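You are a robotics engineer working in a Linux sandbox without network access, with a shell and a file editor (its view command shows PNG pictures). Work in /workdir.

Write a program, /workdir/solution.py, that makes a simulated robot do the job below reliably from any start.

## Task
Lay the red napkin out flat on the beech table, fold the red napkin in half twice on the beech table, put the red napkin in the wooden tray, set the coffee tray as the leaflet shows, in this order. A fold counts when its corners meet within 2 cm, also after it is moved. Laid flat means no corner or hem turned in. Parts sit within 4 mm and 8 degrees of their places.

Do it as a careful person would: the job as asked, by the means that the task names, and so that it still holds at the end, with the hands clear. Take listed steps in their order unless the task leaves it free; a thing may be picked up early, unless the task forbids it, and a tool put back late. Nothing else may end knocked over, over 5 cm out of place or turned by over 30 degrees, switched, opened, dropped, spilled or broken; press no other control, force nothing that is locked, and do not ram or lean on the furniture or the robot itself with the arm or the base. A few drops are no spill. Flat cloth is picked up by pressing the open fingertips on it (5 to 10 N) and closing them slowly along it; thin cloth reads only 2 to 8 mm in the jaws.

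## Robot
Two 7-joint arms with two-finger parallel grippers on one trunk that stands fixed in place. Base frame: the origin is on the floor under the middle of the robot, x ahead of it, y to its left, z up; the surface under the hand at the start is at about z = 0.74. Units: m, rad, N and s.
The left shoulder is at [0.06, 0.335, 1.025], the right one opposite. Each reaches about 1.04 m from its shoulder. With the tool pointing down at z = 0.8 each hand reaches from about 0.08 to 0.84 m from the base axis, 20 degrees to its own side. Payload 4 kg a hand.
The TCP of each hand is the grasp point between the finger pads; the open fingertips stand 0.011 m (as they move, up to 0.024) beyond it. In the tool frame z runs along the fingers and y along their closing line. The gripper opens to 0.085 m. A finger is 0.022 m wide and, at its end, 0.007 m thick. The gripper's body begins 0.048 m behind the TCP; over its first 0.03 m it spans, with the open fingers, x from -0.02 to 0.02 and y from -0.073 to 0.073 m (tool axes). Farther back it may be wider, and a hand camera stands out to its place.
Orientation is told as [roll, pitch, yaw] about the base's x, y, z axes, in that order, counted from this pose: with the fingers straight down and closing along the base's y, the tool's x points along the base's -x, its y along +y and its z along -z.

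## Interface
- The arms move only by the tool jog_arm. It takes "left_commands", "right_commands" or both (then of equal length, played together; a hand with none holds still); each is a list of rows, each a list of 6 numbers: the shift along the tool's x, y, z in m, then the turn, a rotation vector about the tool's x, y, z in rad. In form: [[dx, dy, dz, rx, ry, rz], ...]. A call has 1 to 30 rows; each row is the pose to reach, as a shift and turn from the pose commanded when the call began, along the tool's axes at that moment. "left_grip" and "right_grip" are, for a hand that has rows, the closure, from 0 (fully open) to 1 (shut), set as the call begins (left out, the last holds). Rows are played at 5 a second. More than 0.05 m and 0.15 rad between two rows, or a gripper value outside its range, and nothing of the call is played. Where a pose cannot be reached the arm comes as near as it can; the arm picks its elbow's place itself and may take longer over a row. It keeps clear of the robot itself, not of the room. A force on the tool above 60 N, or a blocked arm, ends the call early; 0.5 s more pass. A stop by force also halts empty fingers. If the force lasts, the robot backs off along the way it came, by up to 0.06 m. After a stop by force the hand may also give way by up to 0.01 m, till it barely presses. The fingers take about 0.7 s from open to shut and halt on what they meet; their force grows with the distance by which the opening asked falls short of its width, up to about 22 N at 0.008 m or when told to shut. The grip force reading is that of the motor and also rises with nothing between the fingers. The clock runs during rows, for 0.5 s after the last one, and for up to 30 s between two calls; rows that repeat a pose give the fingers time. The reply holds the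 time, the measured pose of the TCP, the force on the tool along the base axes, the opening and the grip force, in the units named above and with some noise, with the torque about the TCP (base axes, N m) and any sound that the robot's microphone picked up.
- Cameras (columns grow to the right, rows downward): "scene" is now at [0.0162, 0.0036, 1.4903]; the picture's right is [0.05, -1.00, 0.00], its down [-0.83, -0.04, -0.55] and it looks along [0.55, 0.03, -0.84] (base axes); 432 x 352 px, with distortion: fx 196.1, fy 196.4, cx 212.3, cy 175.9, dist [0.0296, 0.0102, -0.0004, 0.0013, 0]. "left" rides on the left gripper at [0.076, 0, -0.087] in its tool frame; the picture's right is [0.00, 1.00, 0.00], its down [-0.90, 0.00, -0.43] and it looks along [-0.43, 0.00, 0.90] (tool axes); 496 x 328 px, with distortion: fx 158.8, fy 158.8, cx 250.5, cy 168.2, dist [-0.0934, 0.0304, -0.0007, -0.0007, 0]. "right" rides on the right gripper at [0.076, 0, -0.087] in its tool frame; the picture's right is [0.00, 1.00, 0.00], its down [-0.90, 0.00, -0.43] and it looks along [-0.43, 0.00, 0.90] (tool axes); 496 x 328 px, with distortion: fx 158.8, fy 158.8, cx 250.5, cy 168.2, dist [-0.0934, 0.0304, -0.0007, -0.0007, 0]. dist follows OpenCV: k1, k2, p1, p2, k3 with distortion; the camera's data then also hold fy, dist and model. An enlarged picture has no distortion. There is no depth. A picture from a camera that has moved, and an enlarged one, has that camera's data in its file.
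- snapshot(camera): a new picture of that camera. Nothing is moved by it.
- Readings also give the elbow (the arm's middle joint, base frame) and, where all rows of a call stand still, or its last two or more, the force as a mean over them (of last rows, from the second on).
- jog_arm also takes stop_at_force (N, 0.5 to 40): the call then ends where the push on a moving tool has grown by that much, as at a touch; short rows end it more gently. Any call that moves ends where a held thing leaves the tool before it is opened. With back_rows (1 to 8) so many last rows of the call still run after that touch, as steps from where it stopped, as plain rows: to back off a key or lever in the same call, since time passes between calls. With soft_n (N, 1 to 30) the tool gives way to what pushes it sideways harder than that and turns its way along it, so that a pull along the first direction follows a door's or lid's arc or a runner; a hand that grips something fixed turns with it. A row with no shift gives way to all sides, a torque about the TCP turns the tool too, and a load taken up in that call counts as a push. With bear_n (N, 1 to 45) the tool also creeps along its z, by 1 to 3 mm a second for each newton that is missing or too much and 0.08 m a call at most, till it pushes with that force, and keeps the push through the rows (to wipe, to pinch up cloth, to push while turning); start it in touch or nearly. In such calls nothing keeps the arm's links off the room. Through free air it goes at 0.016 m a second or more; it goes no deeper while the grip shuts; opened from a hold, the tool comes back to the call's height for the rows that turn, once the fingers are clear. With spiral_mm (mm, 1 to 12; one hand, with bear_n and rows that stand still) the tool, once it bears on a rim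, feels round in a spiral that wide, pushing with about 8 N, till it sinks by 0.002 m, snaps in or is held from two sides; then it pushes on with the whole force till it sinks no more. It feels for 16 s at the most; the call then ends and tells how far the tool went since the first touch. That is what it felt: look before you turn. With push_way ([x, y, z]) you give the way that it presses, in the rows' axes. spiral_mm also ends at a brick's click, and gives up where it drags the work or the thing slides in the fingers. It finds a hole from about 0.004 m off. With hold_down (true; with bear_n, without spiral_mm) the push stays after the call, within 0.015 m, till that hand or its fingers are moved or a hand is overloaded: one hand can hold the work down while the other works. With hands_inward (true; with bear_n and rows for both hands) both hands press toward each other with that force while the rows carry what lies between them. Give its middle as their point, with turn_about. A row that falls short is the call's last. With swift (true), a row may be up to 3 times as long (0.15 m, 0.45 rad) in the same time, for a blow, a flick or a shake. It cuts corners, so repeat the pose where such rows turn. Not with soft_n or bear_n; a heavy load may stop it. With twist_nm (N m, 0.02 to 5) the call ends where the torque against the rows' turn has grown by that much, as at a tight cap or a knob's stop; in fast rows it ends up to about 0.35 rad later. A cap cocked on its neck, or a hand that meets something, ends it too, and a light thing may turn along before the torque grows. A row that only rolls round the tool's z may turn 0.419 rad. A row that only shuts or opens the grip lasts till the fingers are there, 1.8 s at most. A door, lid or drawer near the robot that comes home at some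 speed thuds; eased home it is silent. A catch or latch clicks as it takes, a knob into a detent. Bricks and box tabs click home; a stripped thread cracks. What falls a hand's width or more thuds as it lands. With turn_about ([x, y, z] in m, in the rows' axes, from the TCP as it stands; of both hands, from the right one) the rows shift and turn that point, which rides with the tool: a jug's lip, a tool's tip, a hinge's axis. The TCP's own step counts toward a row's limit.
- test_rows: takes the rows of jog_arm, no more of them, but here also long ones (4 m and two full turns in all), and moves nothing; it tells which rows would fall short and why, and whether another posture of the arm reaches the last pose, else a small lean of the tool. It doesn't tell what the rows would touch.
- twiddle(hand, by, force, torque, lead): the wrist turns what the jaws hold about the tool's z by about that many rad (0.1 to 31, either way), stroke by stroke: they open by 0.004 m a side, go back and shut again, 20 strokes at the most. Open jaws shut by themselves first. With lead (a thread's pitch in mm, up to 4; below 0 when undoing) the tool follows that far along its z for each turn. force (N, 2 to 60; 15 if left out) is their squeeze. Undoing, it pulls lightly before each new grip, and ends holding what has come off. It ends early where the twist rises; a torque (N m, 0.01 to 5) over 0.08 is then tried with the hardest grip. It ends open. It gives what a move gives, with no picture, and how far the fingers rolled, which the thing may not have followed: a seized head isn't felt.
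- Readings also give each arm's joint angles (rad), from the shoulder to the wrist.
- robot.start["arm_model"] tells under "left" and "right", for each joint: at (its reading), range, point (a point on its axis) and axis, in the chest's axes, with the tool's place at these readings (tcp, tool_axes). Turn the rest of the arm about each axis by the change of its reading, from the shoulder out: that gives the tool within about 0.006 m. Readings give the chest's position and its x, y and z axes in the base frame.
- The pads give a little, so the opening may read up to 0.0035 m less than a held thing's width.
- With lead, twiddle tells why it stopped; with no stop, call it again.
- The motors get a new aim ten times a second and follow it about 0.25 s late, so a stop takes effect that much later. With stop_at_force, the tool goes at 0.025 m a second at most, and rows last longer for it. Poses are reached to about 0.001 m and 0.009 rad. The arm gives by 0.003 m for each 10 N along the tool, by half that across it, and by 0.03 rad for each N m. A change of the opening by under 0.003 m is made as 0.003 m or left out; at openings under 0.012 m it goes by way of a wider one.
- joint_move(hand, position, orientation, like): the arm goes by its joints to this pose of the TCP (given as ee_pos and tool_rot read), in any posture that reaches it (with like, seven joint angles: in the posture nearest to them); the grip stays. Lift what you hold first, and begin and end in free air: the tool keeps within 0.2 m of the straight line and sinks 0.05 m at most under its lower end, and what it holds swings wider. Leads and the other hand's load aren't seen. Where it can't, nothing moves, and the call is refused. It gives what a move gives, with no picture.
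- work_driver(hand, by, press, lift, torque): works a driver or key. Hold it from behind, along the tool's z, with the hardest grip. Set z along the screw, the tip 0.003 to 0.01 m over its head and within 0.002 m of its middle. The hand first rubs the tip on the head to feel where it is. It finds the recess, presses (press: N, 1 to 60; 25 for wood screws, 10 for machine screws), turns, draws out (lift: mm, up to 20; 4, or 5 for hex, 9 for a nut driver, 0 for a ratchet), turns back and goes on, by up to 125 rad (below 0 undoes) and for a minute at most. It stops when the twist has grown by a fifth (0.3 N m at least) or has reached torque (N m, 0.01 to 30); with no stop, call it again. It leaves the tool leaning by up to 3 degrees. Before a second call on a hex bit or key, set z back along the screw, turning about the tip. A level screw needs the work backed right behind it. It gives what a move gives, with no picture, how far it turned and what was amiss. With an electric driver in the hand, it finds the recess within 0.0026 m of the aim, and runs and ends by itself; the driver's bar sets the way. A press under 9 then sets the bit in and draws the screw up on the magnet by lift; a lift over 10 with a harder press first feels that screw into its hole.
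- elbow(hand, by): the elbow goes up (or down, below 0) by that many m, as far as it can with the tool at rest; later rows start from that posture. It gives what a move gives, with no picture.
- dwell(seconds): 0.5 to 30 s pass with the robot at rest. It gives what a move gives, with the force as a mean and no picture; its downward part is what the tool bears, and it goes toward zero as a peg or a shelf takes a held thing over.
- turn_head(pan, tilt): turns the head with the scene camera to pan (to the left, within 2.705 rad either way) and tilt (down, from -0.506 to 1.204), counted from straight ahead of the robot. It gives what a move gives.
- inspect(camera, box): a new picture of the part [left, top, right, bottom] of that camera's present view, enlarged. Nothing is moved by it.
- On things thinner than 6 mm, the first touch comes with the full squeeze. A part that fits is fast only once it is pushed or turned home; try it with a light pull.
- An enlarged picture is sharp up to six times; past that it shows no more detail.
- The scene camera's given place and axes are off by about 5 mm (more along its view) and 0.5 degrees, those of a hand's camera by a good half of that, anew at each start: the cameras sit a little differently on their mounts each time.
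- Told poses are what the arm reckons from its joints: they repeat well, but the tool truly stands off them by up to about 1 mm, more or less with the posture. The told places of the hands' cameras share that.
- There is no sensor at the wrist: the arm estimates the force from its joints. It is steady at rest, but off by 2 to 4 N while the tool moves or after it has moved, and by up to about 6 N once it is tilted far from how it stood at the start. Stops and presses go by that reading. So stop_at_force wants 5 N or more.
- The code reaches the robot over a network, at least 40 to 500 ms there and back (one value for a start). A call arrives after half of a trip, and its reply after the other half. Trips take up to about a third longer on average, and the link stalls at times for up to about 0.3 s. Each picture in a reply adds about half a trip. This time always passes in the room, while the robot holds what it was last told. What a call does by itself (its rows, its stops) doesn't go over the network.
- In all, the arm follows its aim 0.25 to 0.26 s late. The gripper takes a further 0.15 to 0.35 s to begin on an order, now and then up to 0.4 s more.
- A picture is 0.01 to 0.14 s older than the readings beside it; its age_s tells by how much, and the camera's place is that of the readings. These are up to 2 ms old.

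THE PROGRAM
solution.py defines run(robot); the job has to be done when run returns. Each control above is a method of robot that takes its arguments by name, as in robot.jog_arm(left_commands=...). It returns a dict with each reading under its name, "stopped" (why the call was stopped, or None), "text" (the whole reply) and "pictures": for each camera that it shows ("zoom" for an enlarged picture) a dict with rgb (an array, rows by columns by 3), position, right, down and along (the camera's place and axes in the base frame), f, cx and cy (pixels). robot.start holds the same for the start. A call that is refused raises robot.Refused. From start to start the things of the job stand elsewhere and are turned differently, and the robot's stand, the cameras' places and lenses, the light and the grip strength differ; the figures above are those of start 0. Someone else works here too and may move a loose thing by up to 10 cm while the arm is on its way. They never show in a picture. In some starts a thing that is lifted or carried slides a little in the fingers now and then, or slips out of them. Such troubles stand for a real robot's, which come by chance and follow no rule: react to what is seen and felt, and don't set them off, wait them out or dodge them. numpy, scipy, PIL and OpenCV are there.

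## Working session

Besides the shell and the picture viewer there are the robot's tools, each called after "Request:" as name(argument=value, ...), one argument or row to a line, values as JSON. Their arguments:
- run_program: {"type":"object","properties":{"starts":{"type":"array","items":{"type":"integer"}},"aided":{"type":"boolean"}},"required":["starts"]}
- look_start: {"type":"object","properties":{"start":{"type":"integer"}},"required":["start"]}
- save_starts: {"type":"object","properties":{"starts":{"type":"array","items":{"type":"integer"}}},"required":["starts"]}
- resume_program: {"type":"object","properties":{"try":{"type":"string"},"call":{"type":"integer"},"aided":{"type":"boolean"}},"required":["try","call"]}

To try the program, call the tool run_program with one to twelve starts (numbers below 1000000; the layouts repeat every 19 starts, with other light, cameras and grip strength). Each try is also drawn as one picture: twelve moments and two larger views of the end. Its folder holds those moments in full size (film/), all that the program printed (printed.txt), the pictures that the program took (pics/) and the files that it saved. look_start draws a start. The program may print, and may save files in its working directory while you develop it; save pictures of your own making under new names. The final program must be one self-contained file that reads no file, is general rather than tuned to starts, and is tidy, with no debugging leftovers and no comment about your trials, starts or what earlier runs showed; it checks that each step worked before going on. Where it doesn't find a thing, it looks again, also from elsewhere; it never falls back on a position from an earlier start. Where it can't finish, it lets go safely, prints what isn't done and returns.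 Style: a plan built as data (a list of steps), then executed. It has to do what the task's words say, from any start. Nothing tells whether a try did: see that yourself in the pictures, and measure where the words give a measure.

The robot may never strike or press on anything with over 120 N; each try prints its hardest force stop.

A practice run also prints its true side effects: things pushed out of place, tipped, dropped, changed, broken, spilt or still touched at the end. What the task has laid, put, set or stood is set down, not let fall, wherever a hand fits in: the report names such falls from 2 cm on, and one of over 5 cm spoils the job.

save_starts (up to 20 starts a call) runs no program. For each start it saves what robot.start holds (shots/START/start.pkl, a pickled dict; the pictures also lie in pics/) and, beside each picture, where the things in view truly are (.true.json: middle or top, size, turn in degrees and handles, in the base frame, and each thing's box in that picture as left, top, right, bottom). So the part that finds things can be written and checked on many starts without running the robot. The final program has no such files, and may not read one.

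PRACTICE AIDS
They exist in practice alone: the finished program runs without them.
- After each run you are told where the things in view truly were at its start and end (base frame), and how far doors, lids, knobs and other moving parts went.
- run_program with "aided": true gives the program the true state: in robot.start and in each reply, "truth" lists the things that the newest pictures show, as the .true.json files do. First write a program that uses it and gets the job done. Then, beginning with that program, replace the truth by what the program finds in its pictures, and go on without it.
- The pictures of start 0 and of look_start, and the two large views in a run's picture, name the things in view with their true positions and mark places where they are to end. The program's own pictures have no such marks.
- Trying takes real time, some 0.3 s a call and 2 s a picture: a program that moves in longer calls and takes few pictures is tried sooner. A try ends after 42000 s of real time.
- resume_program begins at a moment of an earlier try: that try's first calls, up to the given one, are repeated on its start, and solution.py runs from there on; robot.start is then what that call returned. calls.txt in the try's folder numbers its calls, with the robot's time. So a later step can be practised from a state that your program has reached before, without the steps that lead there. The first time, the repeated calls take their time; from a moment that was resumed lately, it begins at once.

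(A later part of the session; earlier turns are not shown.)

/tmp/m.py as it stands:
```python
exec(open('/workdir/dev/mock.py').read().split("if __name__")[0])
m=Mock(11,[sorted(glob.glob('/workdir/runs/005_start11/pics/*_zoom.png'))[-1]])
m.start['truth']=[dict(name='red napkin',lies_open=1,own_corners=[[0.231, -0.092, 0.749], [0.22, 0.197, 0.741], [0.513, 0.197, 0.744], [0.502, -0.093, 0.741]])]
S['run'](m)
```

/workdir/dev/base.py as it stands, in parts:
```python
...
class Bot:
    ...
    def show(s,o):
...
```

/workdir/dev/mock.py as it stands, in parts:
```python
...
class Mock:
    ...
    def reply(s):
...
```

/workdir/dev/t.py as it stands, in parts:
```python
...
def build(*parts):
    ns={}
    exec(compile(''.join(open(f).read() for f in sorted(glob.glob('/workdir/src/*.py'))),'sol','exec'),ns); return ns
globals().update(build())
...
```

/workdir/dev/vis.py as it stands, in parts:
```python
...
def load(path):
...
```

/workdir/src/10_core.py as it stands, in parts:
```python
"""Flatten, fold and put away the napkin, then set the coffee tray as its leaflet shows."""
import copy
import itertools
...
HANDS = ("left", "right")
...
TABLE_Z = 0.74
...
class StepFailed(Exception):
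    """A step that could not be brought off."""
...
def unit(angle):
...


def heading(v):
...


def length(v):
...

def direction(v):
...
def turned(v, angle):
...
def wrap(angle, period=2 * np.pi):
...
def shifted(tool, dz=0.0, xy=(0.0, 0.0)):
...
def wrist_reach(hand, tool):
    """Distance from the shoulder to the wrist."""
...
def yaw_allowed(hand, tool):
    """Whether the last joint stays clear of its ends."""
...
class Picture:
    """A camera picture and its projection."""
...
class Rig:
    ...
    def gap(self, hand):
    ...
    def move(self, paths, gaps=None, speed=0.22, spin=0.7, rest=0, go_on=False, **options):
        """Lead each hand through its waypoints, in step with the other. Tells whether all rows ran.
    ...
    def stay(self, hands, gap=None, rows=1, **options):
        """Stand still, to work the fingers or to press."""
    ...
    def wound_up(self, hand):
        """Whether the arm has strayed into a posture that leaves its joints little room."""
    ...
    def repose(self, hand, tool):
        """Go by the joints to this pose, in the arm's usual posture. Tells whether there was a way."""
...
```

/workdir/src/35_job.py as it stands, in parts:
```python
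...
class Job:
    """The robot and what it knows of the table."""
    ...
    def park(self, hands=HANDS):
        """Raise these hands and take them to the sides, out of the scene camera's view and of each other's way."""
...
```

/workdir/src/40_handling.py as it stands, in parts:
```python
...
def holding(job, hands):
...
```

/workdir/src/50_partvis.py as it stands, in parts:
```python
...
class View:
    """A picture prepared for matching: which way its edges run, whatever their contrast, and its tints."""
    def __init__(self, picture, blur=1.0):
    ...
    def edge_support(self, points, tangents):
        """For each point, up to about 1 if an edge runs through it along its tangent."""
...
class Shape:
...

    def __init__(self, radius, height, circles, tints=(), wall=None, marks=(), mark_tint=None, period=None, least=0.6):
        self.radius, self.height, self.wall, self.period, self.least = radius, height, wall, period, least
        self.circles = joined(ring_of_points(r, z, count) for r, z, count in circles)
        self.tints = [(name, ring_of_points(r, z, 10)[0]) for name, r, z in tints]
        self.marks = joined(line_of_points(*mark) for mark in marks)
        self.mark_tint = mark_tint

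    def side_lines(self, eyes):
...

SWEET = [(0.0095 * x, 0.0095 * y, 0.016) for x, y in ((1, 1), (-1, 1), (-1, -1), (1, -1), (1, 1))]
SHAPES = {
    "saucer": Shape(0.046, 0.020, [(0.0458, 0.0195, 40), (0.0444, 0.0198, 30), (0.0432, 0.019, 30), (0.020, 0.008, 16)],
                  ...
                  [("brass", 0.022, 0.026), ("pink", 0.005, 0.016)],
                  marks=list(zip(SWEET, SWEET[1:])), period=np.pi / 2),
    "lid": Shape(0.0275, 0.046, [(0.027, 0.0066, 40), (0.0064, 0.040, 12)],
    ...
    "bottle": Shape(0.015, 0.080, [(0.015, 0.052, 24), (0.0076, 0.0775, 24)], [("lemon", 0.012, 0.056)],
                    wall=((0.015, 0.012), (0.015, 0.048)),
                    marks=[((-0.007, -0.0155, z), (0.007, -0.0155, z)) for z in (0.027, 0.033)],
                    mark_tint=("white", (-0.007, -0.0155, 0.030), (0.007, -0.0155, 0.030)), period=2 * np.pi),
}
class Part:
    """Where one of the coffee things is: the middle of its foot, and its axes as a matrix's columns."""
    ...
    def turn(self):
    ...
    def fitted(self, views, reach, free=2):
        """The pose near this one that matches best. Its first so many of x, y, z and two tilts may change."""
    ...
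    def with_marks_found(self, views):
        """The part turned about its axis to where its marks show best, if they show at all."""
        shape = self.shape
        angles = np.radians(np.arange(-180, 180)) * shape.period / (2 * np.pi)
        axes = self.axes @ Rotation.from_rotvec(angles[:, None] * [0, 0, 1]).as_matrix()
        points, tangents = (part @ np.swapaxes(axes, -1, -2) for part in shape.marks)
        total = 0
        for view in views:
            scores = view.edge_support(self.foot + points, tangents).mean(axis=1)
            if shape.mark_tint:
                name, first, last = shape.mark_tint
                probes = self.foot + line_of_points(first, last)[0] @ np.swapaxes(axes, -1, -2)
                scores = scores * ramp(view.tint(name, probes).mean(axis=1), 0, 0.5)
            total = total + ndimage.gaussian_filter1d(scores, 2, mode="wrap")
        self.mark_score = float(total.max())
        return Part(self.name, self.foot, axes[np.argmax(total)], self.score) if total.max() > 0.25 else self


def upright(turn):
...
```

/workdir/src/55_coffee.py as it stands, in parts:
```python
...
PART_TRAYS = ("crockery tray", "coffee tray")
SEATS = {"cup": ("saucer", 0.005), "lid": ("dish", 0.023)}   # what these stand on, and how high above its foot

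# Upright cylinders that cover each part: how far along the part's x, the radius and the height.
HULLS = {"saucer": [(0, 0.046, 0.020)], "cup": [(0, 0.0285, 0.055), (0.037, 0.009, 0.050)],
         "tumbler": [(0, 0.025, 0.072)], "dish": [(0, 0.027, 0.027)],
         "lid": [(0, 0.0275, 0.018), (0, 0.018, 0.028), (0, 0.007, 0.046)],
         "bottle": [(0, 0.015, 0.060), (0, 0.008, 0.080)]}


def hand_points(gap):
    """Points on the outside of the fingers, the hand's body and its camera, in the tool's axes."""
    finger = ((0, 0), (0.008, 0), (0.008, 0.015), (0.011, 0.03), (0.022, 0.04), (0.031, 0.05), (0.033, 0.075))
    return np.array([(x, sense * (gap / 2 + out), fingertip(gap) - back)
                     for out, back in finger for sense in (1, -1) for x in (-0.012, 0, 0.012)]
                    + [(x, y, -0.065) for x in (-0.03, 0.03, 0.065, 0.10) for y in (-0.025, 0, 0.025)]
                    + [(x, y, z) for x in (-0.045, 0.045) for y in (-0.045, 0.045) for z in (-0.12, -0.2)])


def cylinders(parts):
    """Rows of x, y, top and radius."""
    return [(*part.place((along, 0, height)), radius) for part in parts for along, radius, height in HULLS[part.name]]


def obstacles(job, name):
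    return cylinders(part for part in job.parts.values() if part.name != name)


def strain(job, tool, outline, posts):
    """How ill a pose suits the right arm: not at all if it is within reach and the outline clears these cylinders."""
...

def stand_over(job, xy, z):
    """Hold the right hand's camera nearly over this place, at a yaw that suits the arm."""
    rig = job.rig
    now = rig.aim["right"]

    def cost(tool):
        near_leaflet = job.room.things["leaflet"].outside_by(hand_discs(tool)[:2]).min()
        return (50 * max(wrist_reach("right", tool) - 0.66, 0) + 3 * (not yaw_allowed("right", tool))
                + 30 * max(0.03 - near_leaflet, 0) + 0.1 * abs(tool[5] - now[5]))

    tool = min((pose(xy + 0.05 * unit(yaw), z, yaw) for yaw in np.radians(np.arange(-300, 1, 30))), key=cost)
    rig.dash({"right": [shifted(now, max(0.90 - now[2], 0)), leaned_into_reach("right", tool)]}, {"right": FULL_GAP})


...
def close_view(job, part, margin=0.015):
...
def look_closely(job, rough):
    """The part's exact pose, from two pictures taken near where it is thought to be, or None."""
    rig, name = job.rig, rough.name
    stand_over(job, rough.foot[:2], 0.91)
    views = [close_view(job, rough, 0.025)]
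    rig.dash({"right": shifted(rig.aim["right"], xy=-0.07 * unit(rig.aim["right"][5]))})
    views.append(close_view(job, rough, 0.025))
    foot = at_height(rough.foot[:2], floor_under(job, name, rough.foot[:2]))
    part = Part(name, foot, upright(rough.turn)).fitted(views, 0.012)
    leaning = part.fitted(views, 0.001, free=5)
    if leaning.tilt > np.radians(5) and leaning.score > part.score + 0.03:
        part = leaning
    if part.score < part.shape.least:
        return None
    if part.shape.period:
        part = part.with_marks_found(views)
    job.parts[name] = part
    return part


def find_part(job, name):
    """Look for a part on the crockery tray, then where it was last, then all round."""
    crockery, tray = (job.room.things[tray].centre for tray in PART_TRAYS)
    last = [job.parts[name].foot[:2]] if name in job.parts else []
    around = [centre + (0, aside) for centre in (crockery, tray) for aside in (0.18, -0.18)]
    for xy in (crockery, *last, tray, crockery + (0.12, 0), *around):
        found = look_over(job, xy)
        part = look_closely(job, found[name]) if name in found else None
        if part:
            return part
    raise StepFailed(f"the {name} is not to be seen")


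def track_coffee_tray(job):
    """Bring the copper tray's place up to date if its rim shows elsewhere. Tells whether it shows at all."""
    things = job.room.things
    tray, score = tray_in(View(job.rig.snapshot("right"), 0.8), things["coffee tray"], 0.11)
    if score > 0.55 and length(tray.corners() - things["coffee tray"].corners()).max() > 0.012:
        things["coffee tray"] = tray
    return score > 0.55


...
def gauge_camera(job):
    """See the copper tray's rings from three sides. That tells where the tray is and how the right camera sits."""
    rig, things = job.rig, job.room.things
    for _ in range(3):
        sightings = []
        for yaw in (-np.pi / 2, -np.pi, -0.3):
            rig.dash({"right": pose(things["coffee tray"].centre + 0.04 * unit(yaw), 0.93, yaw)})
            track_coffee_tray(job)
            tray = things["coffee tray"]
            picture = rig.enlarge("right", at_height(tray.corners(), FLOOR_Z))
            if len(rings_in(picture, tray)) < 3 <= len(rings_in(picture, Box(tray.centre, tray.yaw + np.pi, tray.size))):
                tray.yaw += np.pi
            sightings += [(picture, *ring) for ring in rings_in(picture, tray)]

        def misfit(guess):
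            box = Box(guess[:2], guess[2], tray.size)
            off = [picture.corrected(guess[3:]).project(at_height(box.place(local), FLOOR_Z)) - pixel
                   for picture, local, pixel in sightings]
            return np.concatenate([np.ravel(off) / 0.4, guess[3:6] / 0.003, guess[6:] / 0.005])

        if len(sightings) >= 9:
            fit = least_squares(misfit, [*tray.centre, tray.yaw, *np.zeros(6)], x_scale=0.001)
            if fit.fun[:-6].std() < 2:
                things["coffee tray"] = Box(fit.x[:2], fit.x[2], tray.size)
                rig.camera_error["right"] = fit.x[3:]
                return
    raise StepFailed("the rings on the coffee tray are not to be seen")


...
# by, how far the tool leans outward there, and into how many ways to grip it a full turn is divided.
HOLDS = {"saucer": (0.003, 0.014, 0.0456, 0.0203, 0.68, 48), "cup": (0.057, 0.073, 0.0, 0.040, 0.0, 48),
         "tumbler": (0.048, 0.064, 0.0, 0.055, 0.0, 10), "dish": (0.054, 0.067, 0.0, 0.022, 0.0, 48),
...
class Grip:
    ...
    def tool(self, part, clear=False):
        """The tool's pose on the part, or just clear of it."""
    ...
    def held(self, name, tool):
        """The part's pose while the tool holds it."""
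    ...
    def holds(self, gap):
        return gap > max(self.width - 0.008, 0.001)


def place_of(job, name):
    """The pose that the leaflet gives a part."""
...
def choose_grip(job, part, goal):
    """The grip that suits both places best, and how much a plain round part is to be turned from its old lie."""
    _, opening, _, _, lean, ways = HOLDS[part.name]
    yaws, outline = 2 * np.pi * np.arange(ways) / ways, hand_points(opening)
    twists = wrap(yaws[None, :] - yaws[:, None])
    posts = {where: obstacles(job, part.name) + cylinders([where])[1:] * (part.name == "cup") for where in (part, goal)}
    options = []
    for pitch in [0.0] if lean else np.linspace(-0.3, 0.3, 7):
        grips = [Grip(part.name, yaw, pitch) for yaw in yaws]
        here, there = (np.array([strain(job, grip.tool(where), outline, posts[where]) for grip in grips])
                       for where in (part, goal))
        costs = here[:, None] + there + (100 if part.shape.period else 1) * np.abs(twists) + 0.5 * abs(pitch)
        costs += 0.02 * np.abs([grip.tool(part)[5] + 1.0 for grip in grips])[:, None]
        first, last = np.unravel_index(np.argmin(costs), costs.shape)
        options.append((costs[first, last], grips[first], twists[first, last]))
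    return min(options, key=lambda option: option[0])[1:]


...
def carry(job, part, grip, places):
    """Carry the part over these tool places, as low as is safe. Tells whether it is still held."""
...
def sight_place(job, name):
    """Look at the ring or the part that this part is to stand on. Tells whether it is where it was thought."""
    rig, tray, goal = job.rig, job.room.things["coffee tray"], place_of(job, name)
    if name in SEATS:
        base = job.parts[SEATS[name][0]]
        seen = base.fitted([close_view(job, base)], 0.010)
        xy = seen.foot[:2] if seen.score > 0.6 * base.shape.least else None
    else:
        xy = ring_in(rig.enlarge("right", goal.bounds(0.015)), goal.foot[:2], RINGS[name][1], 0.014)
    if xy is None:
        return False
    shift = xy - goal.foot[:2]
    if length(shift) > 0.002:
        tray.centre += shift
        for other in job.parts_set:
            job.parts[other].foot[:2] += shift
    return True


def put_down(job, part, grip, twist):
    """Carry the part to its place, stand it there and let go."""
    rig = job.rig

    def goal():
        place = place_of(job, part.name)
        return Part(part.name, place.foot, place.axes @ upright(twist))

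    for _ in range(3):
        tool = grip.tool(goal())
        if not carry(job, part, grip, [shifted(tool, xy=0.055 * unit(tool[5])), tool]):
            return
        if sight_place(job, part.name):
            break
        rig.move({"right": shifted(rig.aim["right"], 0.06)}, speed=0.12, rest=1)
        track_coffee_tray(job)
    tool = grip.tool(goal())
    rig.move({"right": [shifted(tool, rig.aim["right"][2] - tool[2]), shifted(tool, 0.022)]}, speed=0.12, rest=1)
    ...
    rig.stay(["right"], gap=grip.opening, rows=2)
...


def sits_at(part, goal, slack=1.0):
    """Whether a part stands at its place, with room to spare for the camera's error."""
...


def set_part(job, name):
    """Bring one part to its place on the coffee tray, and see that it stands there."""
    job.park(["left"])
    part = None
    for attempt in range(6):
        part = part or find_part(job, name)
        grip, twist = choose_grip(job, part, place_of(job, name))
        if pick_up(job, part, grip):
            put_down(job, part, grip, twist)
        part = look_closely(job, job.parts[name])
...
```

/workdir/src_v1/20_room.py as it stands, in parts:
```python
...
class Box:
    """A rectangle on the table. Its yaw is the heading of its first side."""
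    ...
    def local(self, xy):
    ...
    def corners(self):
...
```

```bash
cd /workdir; for d in runs/015_*; do echo "== $d"; grep -E "inhand expected" $d/log.txt | awk '{print $3,$6,$7,$8}' | tr '\n' ';'; echo; grep -E "^PICK.*False" -B2 $d/log.txt | grep -E "fit|PICK" | cut -c1-100 | tr '\n' ';' | cut -c1-400; done
```

```text
== runs/015_start100
saucer err[-.1,-.4,3.0] turn+1 Ttilt6;cup err[-1.2,.6,4.0] turn+6 Ttilt2;cup err[.2,-.6,.0] turn-1 Ttilt0;tumbler err[1.0,-2.0,1.0] turn+0 Ttilt0;dish err[.6,-.1,1.0] turn-5 Ttilt0;dish err[.5,-.7,.0] turn+1 Ttilt0;lid err[.7,-.7,1.0] turn-98 Ttilt0;bottle err[.7,-1.4,1.0] turn+0 Ttilt0;bottle err[1.8,-1.1,1.0] turn+37 Ttilt0;
== runs/015_start102
saucer err[.7,-.4,.0] turn-0 Ttilt7;cup err[.7,-1.0,1.0] turn-1 Ttilt0;tumbler err[0,-.3,.0] turn-0 Ttilt0;dish err[.6,-.5,.0] turn-1 Ttilt0;lid err[-.4,-.8,.0] turn-0 Ttilt0;bottle err[.1,.2,.0] turn-85 Ttilt0;
== runs/015_start103
saucer err[0,-.4,2.0] turn+1 Ttilt7;
== runs/015_start104
saucer err[1.1,0,4.0] turn+1 Ttilt7;cup err[.4,.6,1.0] turn-1 Ttilt0;tumbler err[1.5,-.5,.0] turn+0 Ttilt0;dish err[.4,-.1,.0] turn-1 Ttilt0;lid err[1.0,-.4,.0] turn+0 Ttilt0;bottle err[1.2,-.1,1.0] turn+2 Ttilt0;
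== runs/015_start105
saucer err[-.5,-1.0,3.0] turn-1 Ttilt7;cup err[-.7,.8,.0] turn+0 Ttilt0;tumbler err[1.3,-1.0,.0] turn+0 Ttilt0;dish err[.3,-.7,1.0] turn-1 Ttilt0;lid err[.8,-.3,.0] turn+0 Ttilt0;bottle err[-.5,.3,.0] turn+179 Ttilt0;
PICK bottle False 0.0422;PICK bottle False 0.0419;PICK bottle False 0.0422;PICK bottle False 0.0429;PICK bottle False 0.0422;
== runs/015_start106
saucer err[.6,-.1,3.0] turn+2 Ttilt8;cup err[.7,-.7,.0] turn-1 Ttilt0;tumbler err[.1,.8,.0] turn+0 Ttilt0;dish err[.2,.2,.0] turn+1 Ttilt0;lid err[.2,.1,1.0] turn+0 Ttilt0;bottle err[1.1,1.1,1.0] turn+1 Ttilt0;bottle err[-.1,.3,.0] turn+124 Ttilt1;bottle err[-1.9,.9,1.0] turn-160 Ttilt1;bottle err[-.5,.5,.0] turn-2 Ttilt1;bottle err[-.5,-.9,.0] turn-162 Ttilt0;
== runs/015_start109
saucer err[0,.6,3.0] turn-1 Ttilt7;cup err[1.5,1.0,1.0] turn+1 Ttilt0;tumbler err[1.2,.6,1.0] turn-1 Ttilt0;dish err[.5,0,.0] turn-0 Ttilt0;lid err[.6,.2,.0] turn-1 Ttilt0;bottle err[.5,-.1,.0] turn-0 Ttilt0;bottle err[-.6,.1,.0] turn+18 Ttilt0;
== runs/015_start111

== runs/015_start95
saucer err[-.5,1.1,5.0] turn-1 Ttilt8;cup err[-1.5,1.1,.0] turn+0 Ttilt0;tumbler err[-1.8,1.7,-4.0] turn+0 Ttilt1;dish err[-.2,1.1,.0] turn+0 Ttilt0;dish err[.3,.1,3.0] turn+2 Ttilt8;lid err[-1.2,-.1,1.0] turn+2 Ttilt1;bottle err[-.8,.2,.0] turn-83 Ttilt0;
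== runs/015_start97
saucer err[-.3,-.3,3.0] turn-1 Ttilt7;cup err[1.7,-1.2,1.0] turn-6 Ttilt0;tumbler err[-.8,-1.7,22.0] turn-1 Ttilt3;tumbler err[1.2,-1.7,-4.0] turn+0 Ttilt2;dish err[0,-.5,-1.0] turn-1 Ttilt0;lid err[1.0,-1.4,5.0] turn-3 Ttilt1;bottle err[-.4,-.8,.0] turn-29 Ttilt0;bottle err[.2,-.5,.0] turn-5 Ttilt0;bottle err[-1.3,.4,.0] turn-180 Ttilt0;bottle err[-.2,.4,1.0] turn+0 Ttilt1;bottle err[.8,.4,.0] turn+0 Ttilt1;
PICK bottle False 0.0422;
== runs/015_start98
saucer err[.6,1.1,2.0] turn+0 Ttilt8;cup err[.1,1.9,1.0] turn-2 Ttilt2;tumbler err[.5,0,.0] turn+0 Ttilt1;dish err[.3,.6,.0] turn-1 Ttilt0;lid err[.3,.6,1.0] turn+0 Ttilt0;bottle err[0,.8,.0] turn+6 Ttilt0;
PICK saucer False 0.0139;PICK saucer False 0.0145;PICK saucer False 0.0136;PICK saucer False 0.0145;
== runs/015_start99
saucer err[0,1.1,1.0] turn-1 Ttilt7;cup err[.6,.9,.0] turn-0 Ttilt1;tumbler err[.4,.7,-1.0] turn-0 Ttilt0;dish err[-.2,0,.0] turn-1 Ttilt0;lid err[-.3,.2,.0] turn-0 Ttilt0;bottle err[.2,.1,.0] turn-3 Ttilt0;bottle err[0,.4,.0] turn+21 Ttilt1;bottle err[-.6,0,1.0] turn-0 Ttilt1;bottle err[0,-.6,.0] turn+28 Ttilt0;bottle err[.4,0,.0] turn+1 Ttilt1;bottle err[0,.4,.0] turn+25 Ttilt1;
```

```bash
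cd /workdir; cut -c1-170 runs/015_start111/log.txt | sed -e 's/ F\[.*//' | head -50; grep -h GAUGE runs/015_*/log.txt; grep -h "^ROOM" runs/016_*/log.txt | sed -e "s/.*{'left/{'left/" | cut -c1-200
```

```text
#1 turn  {'pan': 0,'tilt': 1.0} t 1.2 
#2 jog_ 5 {'swift': True} t 3.3  L [.42,.4,1.081] [0,0,1.57]
#3 snapshot scene
#4 jog_ 3 {'swift': True} t 6.2  L [.444,.275,1.06] [0,0,1.57]
#5 snapshot left
#6 jog_ 4 {'swift': True} t 8.7  L [.42,.401,1.02] [0,0,1.57]
#7 jog_ 3 {'swift': True} t 10.4  R [.343,-.388,.93] [0,0,-1.57]
#8 snapshot right
TRACK True ([1.0,7.0],np.float64(-1.0))
#9 inspect right
  ring 0.027 [-1.3,-2.3]
  ring 0.022 [2.7,-3.2]
  ring 0.021 [1.8,-6.3]
  ring 0.016 [-.7,-4.6]
  ring 0.027 [-1.3,-2.3]
  ring 0.022 [2.7,-3.2]
  ring 0.021 [1.8,-6.3]
  ring 0.016 [-.7,-4.6]
#10 jog_ 5 {'swift': True} t 14.8  R [.303,-.348,.93] [0,0,3.14]
#11 snapshot right
TRACK True ([5.7,-2.3],np.float64(0.9))
#12 inspect right
  ring 0.027 [1.2,1.8]
  ring 0.022 [-.2,-3.3]
  ring 0.021 [-2.2,-2.8]
  ring 0.016 [-1.9,-.6]
  ring 0.027 [1.2,1.8]
  ring 0.022 [-.2,-3.3]
  ring 0.021 [-2.2,-2.8]
  ring 0.016 [-1.9,-.6]
#13 jog_ 9 {'swift': True} t 20.2  R [.386,-.369,.93] [0,0,-.3]
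#14 snapshot right
TRACK True ([-5.6,.4],np.float64(0.5))
#15 inspect right
  ring 0.027 [.2,5.1]
  ring 0.022 [1.7,-.8]
  ring 0.021 [.3,-.8]
  ring 0.016 [.3,1.1]
  ring 0.027 [.2,5.1]
  ring 0.022 [1.7,-.8]
  ring 0.021 [.3,-.8]
  ring 0.016 [.3,1.1]
#16 jog_ 5 {'swift': True} t 24.1  R [.337,-.395,.93] [0,0,-1.58]
#17 snapshot right
TRACK True ([-5.6,.4],np.float64(0.5))
#18 inspect right
  ring 0.027 [7.3,4.8]
  ring 0.022 [8.3,2.9]
  ring 0.021 [6.7,1.3]
  ring 0.016 [5.8,3.7]
GAUGE [0,.6,3.6,-1.5,-2.5,1.3] ([.5,-.5],np.float64(0.1))
GAUGE [1.4,2.2,5.5,-.7,1.2,-2.8] ([1.2,-.2],np.float64(-.3))
GAUGE [.5,-1.0,-.7,.1,.7,.3] ([-.2,-.5],np.float64(-.4))
GAUGE [.8,.1,3.9,.4,.4,-.9] ([1.4,.0],np.float64(0.2))
GAUGE [2.0,3.3,1.8,-3.1,1.5,.7] ([-.2,-.9],np.float64(-.5))
GAUGE [1.9,1.0,-1.9,.1,0,-.2] ([.2,.9],np.float64(0.1))
GAUGE [-1.0,2.8,1.4,-.2,-1.9,-.9] ([-.4,-.1],np.float64(-.3))
GAUGE [1.9,-2.3,0,1.0,2.9,-5.2] ([-1.1,.6],np.float64(0.1))
GAUGE [1.2,-3.5,-1.8,3.2,1.5,.1] ([-.1,-1.4],np.float64(-.7))
GAUGE [-1.7,-.8,1.6,-1.4,-3.2,1.5] ([0,1.7],np.float64(-.5))
GAUGE [2.4,.5,.7,-.2,3.4,-.2] ([.6,1.0],np.float64(-.0))
{'left': [0,-1.2,3.0,0,0,.0],'right': [-.5,.2,-.2,0,0,.0],'scene': [-2.5,0,0,0,0,.0]}
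{'left': [2.3,-1.5,2.8,0,0,.0],'right': [-.8,1.5,-3.5,0,0,.0],'scene': [-10,-6.3,4.0,0,0,.0]}
{'left': [.2,1.5,2.3,0,0,.0],'right': [-.5,-1.8,7.2,0,0,.0],'scene': [10,0,0,0,0,.0]}
{'left': [.8,-2.0,6.2,0,0,.0],'right': [-.2,2.0,6.2,0,0,.0],'scene': [-10,0,0,0,0,.0]}
{'left': [-.8,.5,4.0,0,0,.0],'right': [-.2,3.0,4.8,0,0,.0],'scene': [-5.0,6.3,-4.1,0,0,.0]}
{'left': [3.5,.8,4.0,0,0,.0],'right': [-.5,.5,-3.0,0,0,.0],'scene': [0,10.5,-6.8,0,0,.0]}
{'left': [-1.2,1.2,7.2,0,0,.0],'right': [-1.2,.5,0,0,0,.0],'scene': [5.0,10.5,-6.7,0,0,.0]}
{'left': [-.5,2.0,7.8,0,0,.0],'right': [1.0,2.5,5.8,0,0,.0],'scene': [5.0,-2.1,1.3,0,0,.0]}
{'left': [-2.0,-1.5,3.5,0,0,.0],'right': [-.5,3.0,-.2,0,0,.0],'scene': [7.5,10.5,-6.8,0,0,.0]}
{'left': [-.8,-.5,4.8,0,0,.0],'right': [-1.0,.2,-3.3,0,0,.0],'scene': [-10,0,0,0,0,.0]}
{'left': [-1.2,1.0,5.0,0,0,.0],'right': [-.2,.5,-2.8,0,0,.0],'scene': [10,4.2,-2.7,0,0,.0]}
{'left': [-.8,3.5,6.0,0,0,.0],'right': [-1.5,0,-.2,0,0,.0],'scene': [10,8.4,-5.4,0,0,.0]}
```

```bash
cd /workdir; python3 - <<'EOF'
p='src/50_partvis.py'; s=open(p).read()
def rep(a,b):
    global s
    assert s.count(a)==1,(s.count(a),a); s=s.replace(a,b)
rep('''    def __init__(self, radius, height, circles, tints=(), wall=None, marks=(), mark_tint=None, period=None, least=0.6):
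        self.radius, self.height, self.wall, self.period, self.least = radius, height, wall, period, least
''','''    def __init__(self, radius, height, circles, tints=(), wall=None, marks=(), mark_tint=None, marks_face=(0, 0, 1),
                 period=None, least=0.6):
        self.radius, self.height, self.wall, self.period, self.least = radius, height, wall, period, least
''')
rep('''        self.mark_tint = mark_tint
''','''        self.mark_tint, self.marks_face = mark_tint, marks_face
''')
rep('''SWEET = [(0.0095 * x, 0.0095 * y, 0.016) for x, y in ((1, 1), (-1, 1), (-1, -1), (1, -1), (1, 1))]
''','''SQUARE = ((1, 1), (-1, 1), (-1, -1), (1, -1), (1, 1))
SWEET = [(0.0095 * x, 0.0095 * y, 0.016) for x, y in SQUARE]
LABEL = [(0.0074 * x, -0.0153, 0.031 + 0.003 * z) for x, z in SQUARE]
''')
rep('''marks=list(zip(SWEET, SWEET[1:])), period=np.pi / 2),''','''marks=itertools.pairwise(SWEET), period=np.pi / 2),''')
rep('''                    wall=((0.015, 0.012), (0.015, 0.048)),
                    marks=[((-0.007, -0.0155, z), (0.007, -0.0155, z)) for z in (0.027, 0.033)],
                    mark_tint=("white", (-0.007, -0.0155, 0.030), (0.007, -0.0155, 0.030)), period=2 * np.pi),''',
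'''                    wall=((0.015, 0.012), (0.015, 0.048)), marks=itertools.pairwise(LABEL),
                    mark_tint=("white", (-0.0065, -0.0153, 0.031), (0.0065, -0.0153, 0.031)), marks_face=(0, -1, 0),
                    period=2 * np.pi),''')
rep('''        """The part turned about its axis to where its marks show best, if they show at all."""''','''        """The part turned about its axis to where its marks show best, or None if they do not show."""''')
rep('''            scores = view.edge_support(self.foot + points, tangents).mean(axis=1)
''','''            facing = axes @ shape.marks_face @ direction(view.picture.position - self.foot) > 0.4
            scores = view.edge_support(self.foot + points, tangents).mean(axis=1) * facing
''')
rep('''        self.mark_score = float(total.max())
        return Part(self.name, self.foot, axes[np.argmax(total)], self.score) if total.max() > 0.25 else self''',
'''        return Part(self.name, self.foot, axes[np.argmax(total)], self.score) if total.max() > 0.25 else None''')
open(p,'w').write(s)
EOF
cat > dev/lb.py <<'EOF'
src=''.join(open(f).read() for f in sorted(__import__('glob').glob('/workdir/src/*.py'))).replace('        return Part(self.name, self.foot, axes[np.argmax(total)], self.score) if','        print("%.2f"%total.max(),end=" ")\n        return Part(self.name, self.foot, axes[np.argmax(total)], self.score) if')
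exec(src); import pickle
for s in (95,97,100,102,105,106):
    for k,(D,f,y) in enumerate(pickle.load(open(f'runs/032_start{s}/label.pkl','rb'))):
        P=Picture.__new__(Picture); P.__dict__.update(D); v=View(P,1.2)
        part=Part('bottle',f,upright(y)).fitted([v],0.003); o=part.with_marks_found([v])
        print(o and round(np.degrees(wrap(o.turn-y))),end=' | ')
    print()
EOF
python3 dev/lb.py
```

```text
0.50 0 | 0.21 None | 0.19 None | 0.51 0 | 0.00 None | 
0.56 1 | 0.19 None | 0.22 None | 0.59 1 | 0.00 None | 
0.52 0 | 0.43 17 | 0.32 -16 | 0.52 0 | 0.00 None | 
0.48 0 | 0.36 16 | 0.26 -16 | 0.50 0 | 0.00 None | 
0.54 0 | 0.24 None | 0.17 None | 0.57 0 | 0.00 None | 
0.46 1 | 0.24 None | 0.16 None | 0.49 0 | 0.00 None | 
```

```bash
cd /workdir; sed -i 's/direction(view.picture.position - self.foot) > 0.4/direction(view.picture.position - self.foot) > 0.25/' src/50_partvis.py; python3 dev/lb.py
```

```text
0.50 0 | 0.70 1 | 0.55 -1 | 0.51 0 | 0.05 None | 
0.56 1 | 0.70 2 | 0.62 -1 | 0.59 1 | 0.09 None | 
0.52 0 | 0.64 1 | 0.58 -1 | 0.52 0 | 0.01 None | 
0.48 0 | 0.57 2 | 0.55 -1 | 0.50 0 | 0.06 None | 
0.54 0 | 0.65 1 | 0.61 -1 | 0.57 0 | 0.08 None | 
0.46 1 | 0.69 1 | 0.61 -1 | 0.49 0 | 0.07 None | 
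```

```bash
cd /workdir; python3 - <<'EOF'
p='src/55_coffee.py'; s=open(p).read()
def rep(a,b):
    global s
    assert s.count(a)==1,(s.count(a),a); s=s.replace(a,b)
rep('''"lid": ("dish", 0.023)}''','''"lid": ("dish", 0.0215)}''')
rep('''# Upright cylinders that cover each part: how far along the part's x, the radius and the height.
HULLS = {"saucer": [(0, 0.046, 0.020)], "cup": [(0, 0.0285, 0.055), (0.037, 0.009, 0.050)],
         "tumbler": [(0, 0.025, 0.072)], "dish": [(0, 0.027, 0.027)],
         "lid": [(0, 0.0275, 0.018), (0, 0.018, 0.028), (0, 0.007, 0.046)],
         "bottle": [(0, 0.015, 0.060), (0, 0.008, 0.080)]}
''','''# The radii and heights of upright cylinders that cover each part, however it is turned.
HULLS = {"saucer": [(0.046, 0.020)], "cup": [(0.0285, 0.055), (0.046, 0.050)], "tumbler": [(0.025, 0.072)],
         "dish": [(0.027, 0.027)], "lid": [(0.0275, 0.018), (0.018, 0.028), (0.007, 0.046)],
         "bottle": [(0.015, 0.060), (0.008, 0.080)]}
CUP_HANDLE = (0.037, 0.0, 0.050)
''')
rep('''                    + [(x, y, -0.065) for x in (-0.03, 0.03, 0.065, 0.10) for y in (-0.025, 0, 0.025)]
''','''                    + [(x, sense * y, z) for x in (-0.02, 0, 0.02) for sense in (1, -1)
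                       for y, z in ((0.053 + gap / 5, -0.043), (0.07, -0.06), (0.07, -0.09))]
                    + [(x, y, -0.065) for x in (-0.03, 0.03, 0.065, 0.10) for y in (-0.025, 0, 0.025)]
''')
rep('''def cylinders(parts):
    """Rows of x, y, top and radius."""
    return [(*part.place((along, 0, height)), radius) for part in parts for along, radius, height in HULLS[part.name]]


def obstacles(job, name):
    return cylinders(part for part in job.parts.values() if part.name != name)
''','''def obstacles(job, name):
    """Cylinders that cover the other parts, as rows of x, y, top and radius."""
    return [(*part.place((0, 0, height)), radius)
            for part in job.parts.values() if part.name != name for radius, height in HULLS[part.name]]
''')
rep('''def stand_over(job, xy, z):
    """Hold the right hand's camera nearly over this place, at a yaw that suits the arm."""
    rig = job.rig
    now = rig.aim["right"]
''','''def stand_over(job, xy, z, facing=None):
    """Hold the right hand's camera nearly over this place, at a yaw that suits the arm and lets it see this heading."""
    rig = job.rig
    now = rig.aim["right"]
''')
rep('''        return (50 * max(wrist_reach("right", tool) - 0.66, 0) + 3 * (not yaw_allowed("right", tool))
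''','''        blind = facing is not None and abs(wrap(tool[5] - facing)) > 1.5
        return (50 * max(wrist_reach("right", tool) - 0.66, 0) + 3 * (not yaw_allowed("right", tool)) + blind
''')
rep('''    if part.shape.period:
        part = part.with_marks_found(views)
    job.parts[name] = part
    return part
''','''    if part.shape.period and name != "bottle":
        part = part.with_marks_found(views) or part
    job.parts[name] = part
    return part


def read_label(job, bottle):
    """The bottle, turned as its label shows when it is looked at from one side after another."""
    for aside in (0.0, np.pi / 2, -np.pi / 2, np.pi):
        facing = bottle.turn + np.pi / 2 + aside
        stand_over(job, bottle.foot[:2] - 0.1 * unit(facing), 0.88, facing)
        views = [close_view(job, bottle)]
        seen = bottle.fitted(views, 0.003).with_marks_found(views)
        if seen:
            job.parts["bottle"] = Part("bottle", bottle.foot, seen.axes, bottle.score)
            return job.parts["bottle"]
    return None
''')
rep('''        part = look_closely(job, found[name]) if name in found else None
        if part:
            return part
''','''        part = look_closely(job, found[name]) if name in found else None
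        if part and name == "bottle":
            part = read_label(job, part)
        if part:
            return part
''')
rep('''    if score > 0.55 and length(tray.corners() - things["coffee tray"].corners()).max() > 0.012:
        things["coffee tray"] = tray
    return score > 0.55
''','''    if score > 0.55 and length(tray.corners() - things["coffee tray"].corners()).max() > 0.012:
        move_coffee_tray(job, tray)
    return score > 0.55
''')
rep('''def track_coffee_tray(job):
''','''def move_coffee_tray(job, tray):
    """Note a new pose of the copper tray, and so of the parts on it."""
    old, job.room.things["coffee tray"] = job.room.things["coffee tray"], tray
    for part in map(job.parts.get, job.parts_set):
        part.foot[:2], part.axes = tray.place(old.local(part.foot[:2])), upright(tray.yaw - old.yaw) @ part.axes


def track_coffee_tray(job):
''')
rep('''    rig, things = job.rig, job.room.things
    for _ in range(3):
        sightings = []
''','''    rig, things = job.rig, job.room.things
    job.park()
    for _ in range(4):
        sightings = []
''')
rep('''        if len(sightings) >= 9:
            fit = least_squares(misfit, [*tray.centre, tray.yaw, *np.zeros(6)], x_scale=0.001)
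            if fit.fun[:-6].std() < 2:
                things["coffee tray"] = Box(fit.x[:2], fit.x[2], tray.size)
                rig.camera_error["right"] = fit.x[3:]
                return
''','''        if len(sightings) >= 7:
            fit = least_squares(misfit, [*tray.centre, tray.yaw, *np.zeros(6)], x_scale=0.001, loss="soft_l1", f_scale=2)
            scatter = np.percentile(np.abs(fit.fun[:-6]), 75)
            if scatter < 5:
                things["coffee tray"] = Box(fit.x[:2], fit.x[2], tray.size)
                rig.camera_error["right"] += fit.x[3:]
                if scatter < 2.3 and length(fit.x[3:6]) < 0.005:
                    return
''')
rep('''"saucer": (0.003, 0.014, 0.0456, 0.0203, 0.68, 48)''','''"saucer": (0.003, 0.014, 0.0456, 0.0203, 0.56, 48)''')
rep('''        return gap > max(self.width - 0.008, 0.001)''','''        return gap > max(self.width - 0.008, 0.0007)''')
rep('''    posts = {where: obstacles(job, part.name) + cylinders([where])[1:] * (part.name == "cup") for where in (part, goal)}
''','''    posts = {where: obstacles(job, part.name) + [(*where.place(CUP_HANDLE), 0.009)] * (part.name == "cup")
             for where in (part, goal)}
''')
rep('''    if length(shift) > 0.002:
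        tray.centre += shift
        for other in job.parts_set:
            job.parts[other].foot[:2] += shift
    return True
''','''    if length(shift) > 0.002:
        move_coffee_tray(job, Box(tray.centre + shift, tray.yaw, tray.size))
    return True
''')
a=s.index('def put_down('); b=s.index('def sits_at(')
s=s[:a]+'''def set_down(job, name, grip, tool):
    """Lower the held part till it stands, with the tool at about this pose, and let go. Tells whether it got there."""
    rig = job.rig
    above = shifted(tool, max(rig.aim["right"][2] - tool[2], 0.03))
    rig.move({"right": [above, shifted(tool, 0.03)]}, speed=0.12, rest=1)
    if rig.move({"right": shifted(tool, 0.005)}, speed=0.025, stop_at_force=6):
        rig.move({"right": shifted(tool, -0.001)}, speed=0.008, rest=1, stop_at_force=6)
    if rig.aim["right"][2] > tool[2] + 0.003 and grip.holds(rig.gap("right")) and "force" not in (rig.reply["stopped"] or ""):
        rig.move({"right": above}, speed=0.08, rest=1)
        return False
    job.parts[name] = grip.held(name, rig.aim["right"])
    rig.stay(["right"], gap=grip.opening, rows=2)
    clear = grip.tool(job.parts[name], clear=True)
    if not rig.move({"right": clear}, speed=0.06):
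        rig.move({"right": clear}, speed=0.06)
    return True


def put_down(job, part, grip, twist):
    """Carry the part to its place and stand it there. Where that fails, stand it back where it was."""
    rig = job.rig

    def goal():
        place = place_of(job, part.name)
        return grip.tool(Part(part.name, place.foot, place.axes @ upright(twist)))

    for _ in range(4):
        if not carry(job, part, grip, [shifted(goal(), xy=0.055 * unit(goal()[5])), goal()]):
            return
        sighted = sight_place(job, part.name)
        if sighted and set_down(job, part.name, grip, goal()):
            return
        rig.move({"right": shifted(rig.aim["right"], 0.06)}, speed=0.12, rest=1)
        if sighted:
            rig.repose("right", shifted(grip.tool(part), 0.16))
        else:
            track_coffee_tray(job)
    if carry(job, part, grip, [grip.tool(part)]) and not set_down(job, part.name, grip, grip.tool(part)):
        raise StepFailed(f"the {part.name} could not be set down")


'''+s[b:]
rep('''    job.park(["left"])
    part = None
    for attempt in range(6):
        part = part or find_part(job, name)
''','''    part = None
    for attempt in range(6):
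        if job.rig.wound_up("right"):
            job.park(["right"])
        part = part or find_part(job, name)
''')
open(p,'w').write(s)
EOF
grep -n "wound_up" src/*.py; grep -hE "^#[0-9]+ jog_.* R \[" runs/015_start{95,99,100,102,104,109}/log.txt | sed -e 's/.*q\[//; s/\]//' | python3 -c "
import sys,numpy as np
Q=np.array([[float(x) for x in l.split(',')] for l in sys.stdin if l.count(',')==6]); print(Q.min(0),Q.max(0),np.percentile(Q,[3,97],axis=0))"
```

```text
src/10_core.py:292:    def wound_up(self, hand):
src/35_job.py:36:            astray = [hand for hand in away if rig.wound_up(hand) or length(rig.aim[hand] - PARKED[hand]) > 0.1]
src/35_job.py:50:        if rig.wound_up(hand) or rig.reply[hand + "_joint angles"][6] < 0.9:
src/55_coffee.py:363:        if job.rig.wound_up("right"):
[-1.7 -0.3 -2.   0.6 -0.3  0.3 -1.7] [0.4 1.4 0.4 2.5 1.4 2.  2.4] [[-1.6    0.1   -1.9    1.     0.     0.4   -0.183]
 [ 0.3    1.3    0.083  2.4    1.3    1.7    2.   ]]
```

```bash
cd /workdir; cat > src/90_plan.py <<'EOF'


# ---------------------------------------------------------------- the plan

FRESH_STARTS = 5         # how often the napkin is laid flat anew after a fold has come out wrong

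# For each step: what it is to do, the function that does and checks it, its arguments, and the step to go back to.
Step = collections.namedtuple("Step", "aim action arguments go_back_to", defaults=((), None))
LAY_FLAT = Step("lay the napkin out flat", flatten)
RETURN_TRAY = Step("slide the wooden tray back to its place", return_wooden_tray)
PLAN = [
    Step("find the things on the table", survey),
    Step("make room for the napkin", make_room),
    LAY_FLAT,
    Step("fold the napkin in half", fold_once, go_back_to=LAY_FLAT),
    Step("fold the napkin in half again", fold_again, go_back_to=LAY_FLAT),
    Step("put the napkin in the wooden tray", put_away, go_back_to=LAY_FLAT),
    RETURN_TRAY,
    Step("find the rings on the coffee tray", gauge_camera),
    Step("stand the saucer on its ring", set_part, ["saucer"]),
    Step("stand the cup on the saucer, handle to the right", set_part, ["cup"]),
    Step("stand the tumbler on its ring", set_part, ["tumbler"]),
    Step("stand the sweet dish on its ring", set_part, ["dish"]),
    Step("put the lid on the dish", set_part, ["lid"]),
    Step("stand the bottle on its ring, label to the front", set_part, ["bottle"]),
    Step("take the hands clear", Job.park),
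]


def let_go_safely(job):
    """Lower whatever a hand still holds till it rests, open that hand, and take both hands clear."""
    rig = job.rig
    for hand in holding(job, HANDS):
        if rig.reply[hand + "_grasp_force"] > 5:
            rig.move({hand: shifted(rig.aim[hand], TABLE_Z + 0.03 - rig.aim[hand][2])}, speed=0.025, stop_at_force=6)
            rig.stay([hand], gap=rig.gap(hand) + 0.02)
    job.park()


def work_through(job, plan):
    """Do the steps in turn. Returns those that are not done."""
    index, fresh_starts = 0, 0
    while index < len(plan):
        step = plan[index]
        try:
            step.action(job, *step.arguments)
            print(f"{job.rig.reply['time']:.0f} s, done: {step.aim}")
            index += 1
        except (StepFailed, job.rig.robot.Refused) as trouble:
            print(f"{job.rig.reply['time']:.0f} s, could not {step.aim}: {trouble}")
            let_go_safely(job)
            if step.go_back_to is None or fresh_starts == FRESH_STARTS:
                break
            index, fresh_starts = plan.index(step.go_back_to), fresh_starts + 1
    return plan[index:]


def run(robot):
    job = Job(robot)
    not_done = work_through(job, PLAN)
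    if RETURN_TRAY in not_done[1:] and job.tray_shift.any() and not work_through(job, [RETURN_TRAY, PLAN[-1]]):
        not_done.remove(RETURN_TRAY)
    if not_done:
        print("Not done: " + "; ".join(step.aim for step in not_done))
EOF
sed -i 's/^import copy$/import collections\nimport copy/' src/10_core.py; cat dev/mk.sh; cat dev/m.py dev/mock.py
```

```text
#!/bin/bash
# mk.sh experiment.py
cd /workdir; cat src/[1-8]*.py dev/wrap.py dev/wrapc.py dev/draw.py "$1" > solution.py; python3 -m py_compile solution.py && python3 -m pyflakes solution.py 2>/dev/null | grep -v redefinition | head
import sys; sys.path.insert(0,'/workdir/dev')
import mock,glob,numpy as np
n=int(sys.argv[1]); naps=[sorted(glob.glob(f'/workdir/runs/{a}/pics/*_zoom.png'))[int(b)] for a,b in (x.split(':') for x in sys.argv[2:])]
m=mock.Mock(n,naps); mock.S['TRUTH'].update(m.T); mock.S['run'](m)
"""kinematic mock with planar pictures: catches exceptions, row limits and reach faults"""
import sys,os,json,glob,pickle,random,numpy as np,cv2
from scipy.spatial.transform import Rotation as Rot
os.makedirs('/tmp/mock',exist_ok=True); os.chdir('/tmp/mock'); open('log.txt','w').close()
S={}; exec(compile(open('/workdir/solution.py').read(),'/workdir/solution.py','exec'),S)
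def loadp(path):
    p=json.load(open(path[:-4]+'.json')); p['rgb']=cv2.imread(path)[:,:,::-1].copy(); return p
class Refused(Exception): pass
class Mock:
    Refused=Refused
    def __init__(s,n,naps):
        s.start=pickle.load(open(f'/workdir/shots/{n}/start.pkl','rb')); s.st=dict(s.start); s.naps=naps; s.k=0
        s.T={t['name']:t for t in json.load(open(f'/workdir/shots/{n}/pics/000_scene.true.json'))['things']}
        s.v=S['TopView'](S['Picture'](s.start['pictures']['scene']),(0,-0.9),(1,0.9),0.001,0.748)
        s.bg=(s.v.rgb-4).copy(); W=s.T['wooden tray']; s.wm=S['Box'](W['centre'][:2],np.radians(W['yaw']),(0.26,0.26)).outside_by(s.v.xy)<0
        s.sprite=s.bg[s.wm]; s.wood=np.median(s.bg[(s.v.xy[...,0]>0.28)&(s.v.xy[...,0]<0.6)&(abs(s.v.xy[...,1])<0.5)],0)
        s.bg[s.wm]=s.wood; s.bg[(np.linalg.norm(s.v.xy-s.T["red napkin"]["centre"][:2],axis=-1)<0.15)&(s.v.xy[...,0]<0.55)]=s.wood
        s.ws=np.zeros(2); s.hold=False; s.t=0
        s.pose={h:(np.array(s.st[h+'_ee_pos']),S['axes_of'](np.r_[0,0,0,s.st[h+'_tool_rot']])) for h in('left','right')}
    def world(s):
        im=s.bg.copy(); r,c=np.nonzero(s.wm); im[r-int(s.ws[0]*1000),c-int(s.ws[1]*1000)]=s.sprite
        f=s.naps[s.k%len(s.naps)]; v=S['TopView'](S['Picture'](loadp(f)),(0.2,-0.2),(0.6,0.3)); c=S['Cloth'](v,v.xy[...,0]>0)
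        r,q=np.nonzero(c.mask); d=(c.middle-[0.38,0.03])*1000; w=np.median(v.rgb[~c.mask],0)
        im[r+400+int(d[0]),q+600+int(d[1])]=(v.rgb[c.mask]-4)*s.wood/w
        return np.clip(im,0,255).astype(np.uint8)
    def reply(s):
        o=dict(s.st,stopped=None,text='',time=round(s.t,1)); o.pop('pictures',None)
        for h,(p,R) in s.pose.items(): o[h+'_ee_pos']=p.tolist(); o[h+'_tool_rot']=Rot.from_matrix(R@np.diag([-1,1,-1.])).as_euler('xyz').tolist()
        return o
    def jog_arm(s,**k):
        m=3 if k.get('swift') else 1
        assert not(k.get('swift') and 'bear_n' in k)
        for h in('left','right'):
            if h+'_commands' not in k: continue
            rows=np.array(k[h+'_commands']); assert 1<=len(rows)<=30; p,R=s.pose[h]; prev=np.zeros(6)
            for r in rows:
                assert np.linalg.norm(r[:3]-prev[:3])<=0.05*m,(r,prev); assert (Rot.from_rotvec(prev[3:]).inv()*Rot.from_rotvec(r[3:])).magnitude()<=0.15*m,(r,prev); prev=r
                q=p+R@r[:3]; w=q-0.31*(R@Rot.from_rotvec(r[3:]).as_matrix())[:,2]; d=np.linalg.norm(w-[0.06,0.335*S['SIDE'][h],1.025])
                if not 0.245<d<0.72: print('reach',h,q.round(3),round(d,3))
            if h+'_grip' in k:
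                g=0.085*(1-k[h+'_grip']); was=s.st[h+'_finger_gap']; s.hold=h=='left' and g==0 and abs(p[2]-0.780)<0.002
                if g>0.015 and 0<was<0.002 and h=='left': s.k+=1
                s.st[h+'_finger_gap']=max(g,0.006 if s.hold else 0.0015)
            if s.hold and h=='left': s.ws+=(R@rows[-1,:3])[:2]
            s.pose[h]=(p+R@rows[-1,:3],R@Rot.from_rotvec(rows[-1,3:]).as_matrix())
        s.t+=len(rows)/5+0.7; return s.reply()
    def cam(s,c):
        d=dict(s.start['pictures'][c]); d['dist']=None
        if c!='scene':
            p,R=s.pose[c]; d.update(position=p+R@[.076,0,-.087],right=R@[0,1,0],down=R@[-.903,0,-.43],along=R@[-.43,0,.903])
        d['fy']=d['f']; return d
    def render(s,d,W,H):
        u,v=np.meshgrid(np.arange(W),np.arange(H)); ray=((u-d['cx'])/d['f'])[...,None]*d['right']+((v-d['cy'])/d['f'])[...,None]*d['down']+np.array(d['along'])
        X=d['position']+ray*((0.744-d['position'][2])/np.minimum(ray[...,2:],-1e-3))
        d['rgb']=S['sample'](cv2.GaussianBlur(s.world(),(0,0),0.8),s.v.pixel(X[...,:2])); return d
    def snapshot(s,camera):
        d=s.cam(camera); H,W=d['rgb'].shape[:2]; return dict(s.reply(),pictures={camera:s.render(d,W,H)})
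    def inspect(s,camera,box):
        d=s.cam(camera); H,W=d['rgb'].shape[:2]; k=min(W/(box[2]-box[0]),H/(box[3]-box[1]))
        d.update(f=d['f']*k,fy=d['f']*k,cx=(d['cx']-box[0])*k,cy=(d['cy']-box[1])*k)
        return dict(s.reply(),pictures={'zoom':s.render(d,int(k*(box[2]-box[0])),int(k*(box[3]-box[1])))})
    def turn_head(s,**k): return s.reply()
    def dwell(s,**k): return s.reply()
    def joint_move(s,hand,position,orientation,like=None):
        s.pose[hand]=(np.array(position),S['axes_of'](np.r_[0,0,0,orientation])); s.st[hand+'_joint angles']=like; return s.reply()
if __name__=='__main__':
    n=int(sys.argv[1]); naps=[sorted(glob.glob(f'/workdir/runs/{a}/pics/*_zoom.png'))[int(b)] for a,b in (x.split(':') for x in sys.argv[2:])]
    S['run'](Mock(n,naps))
```

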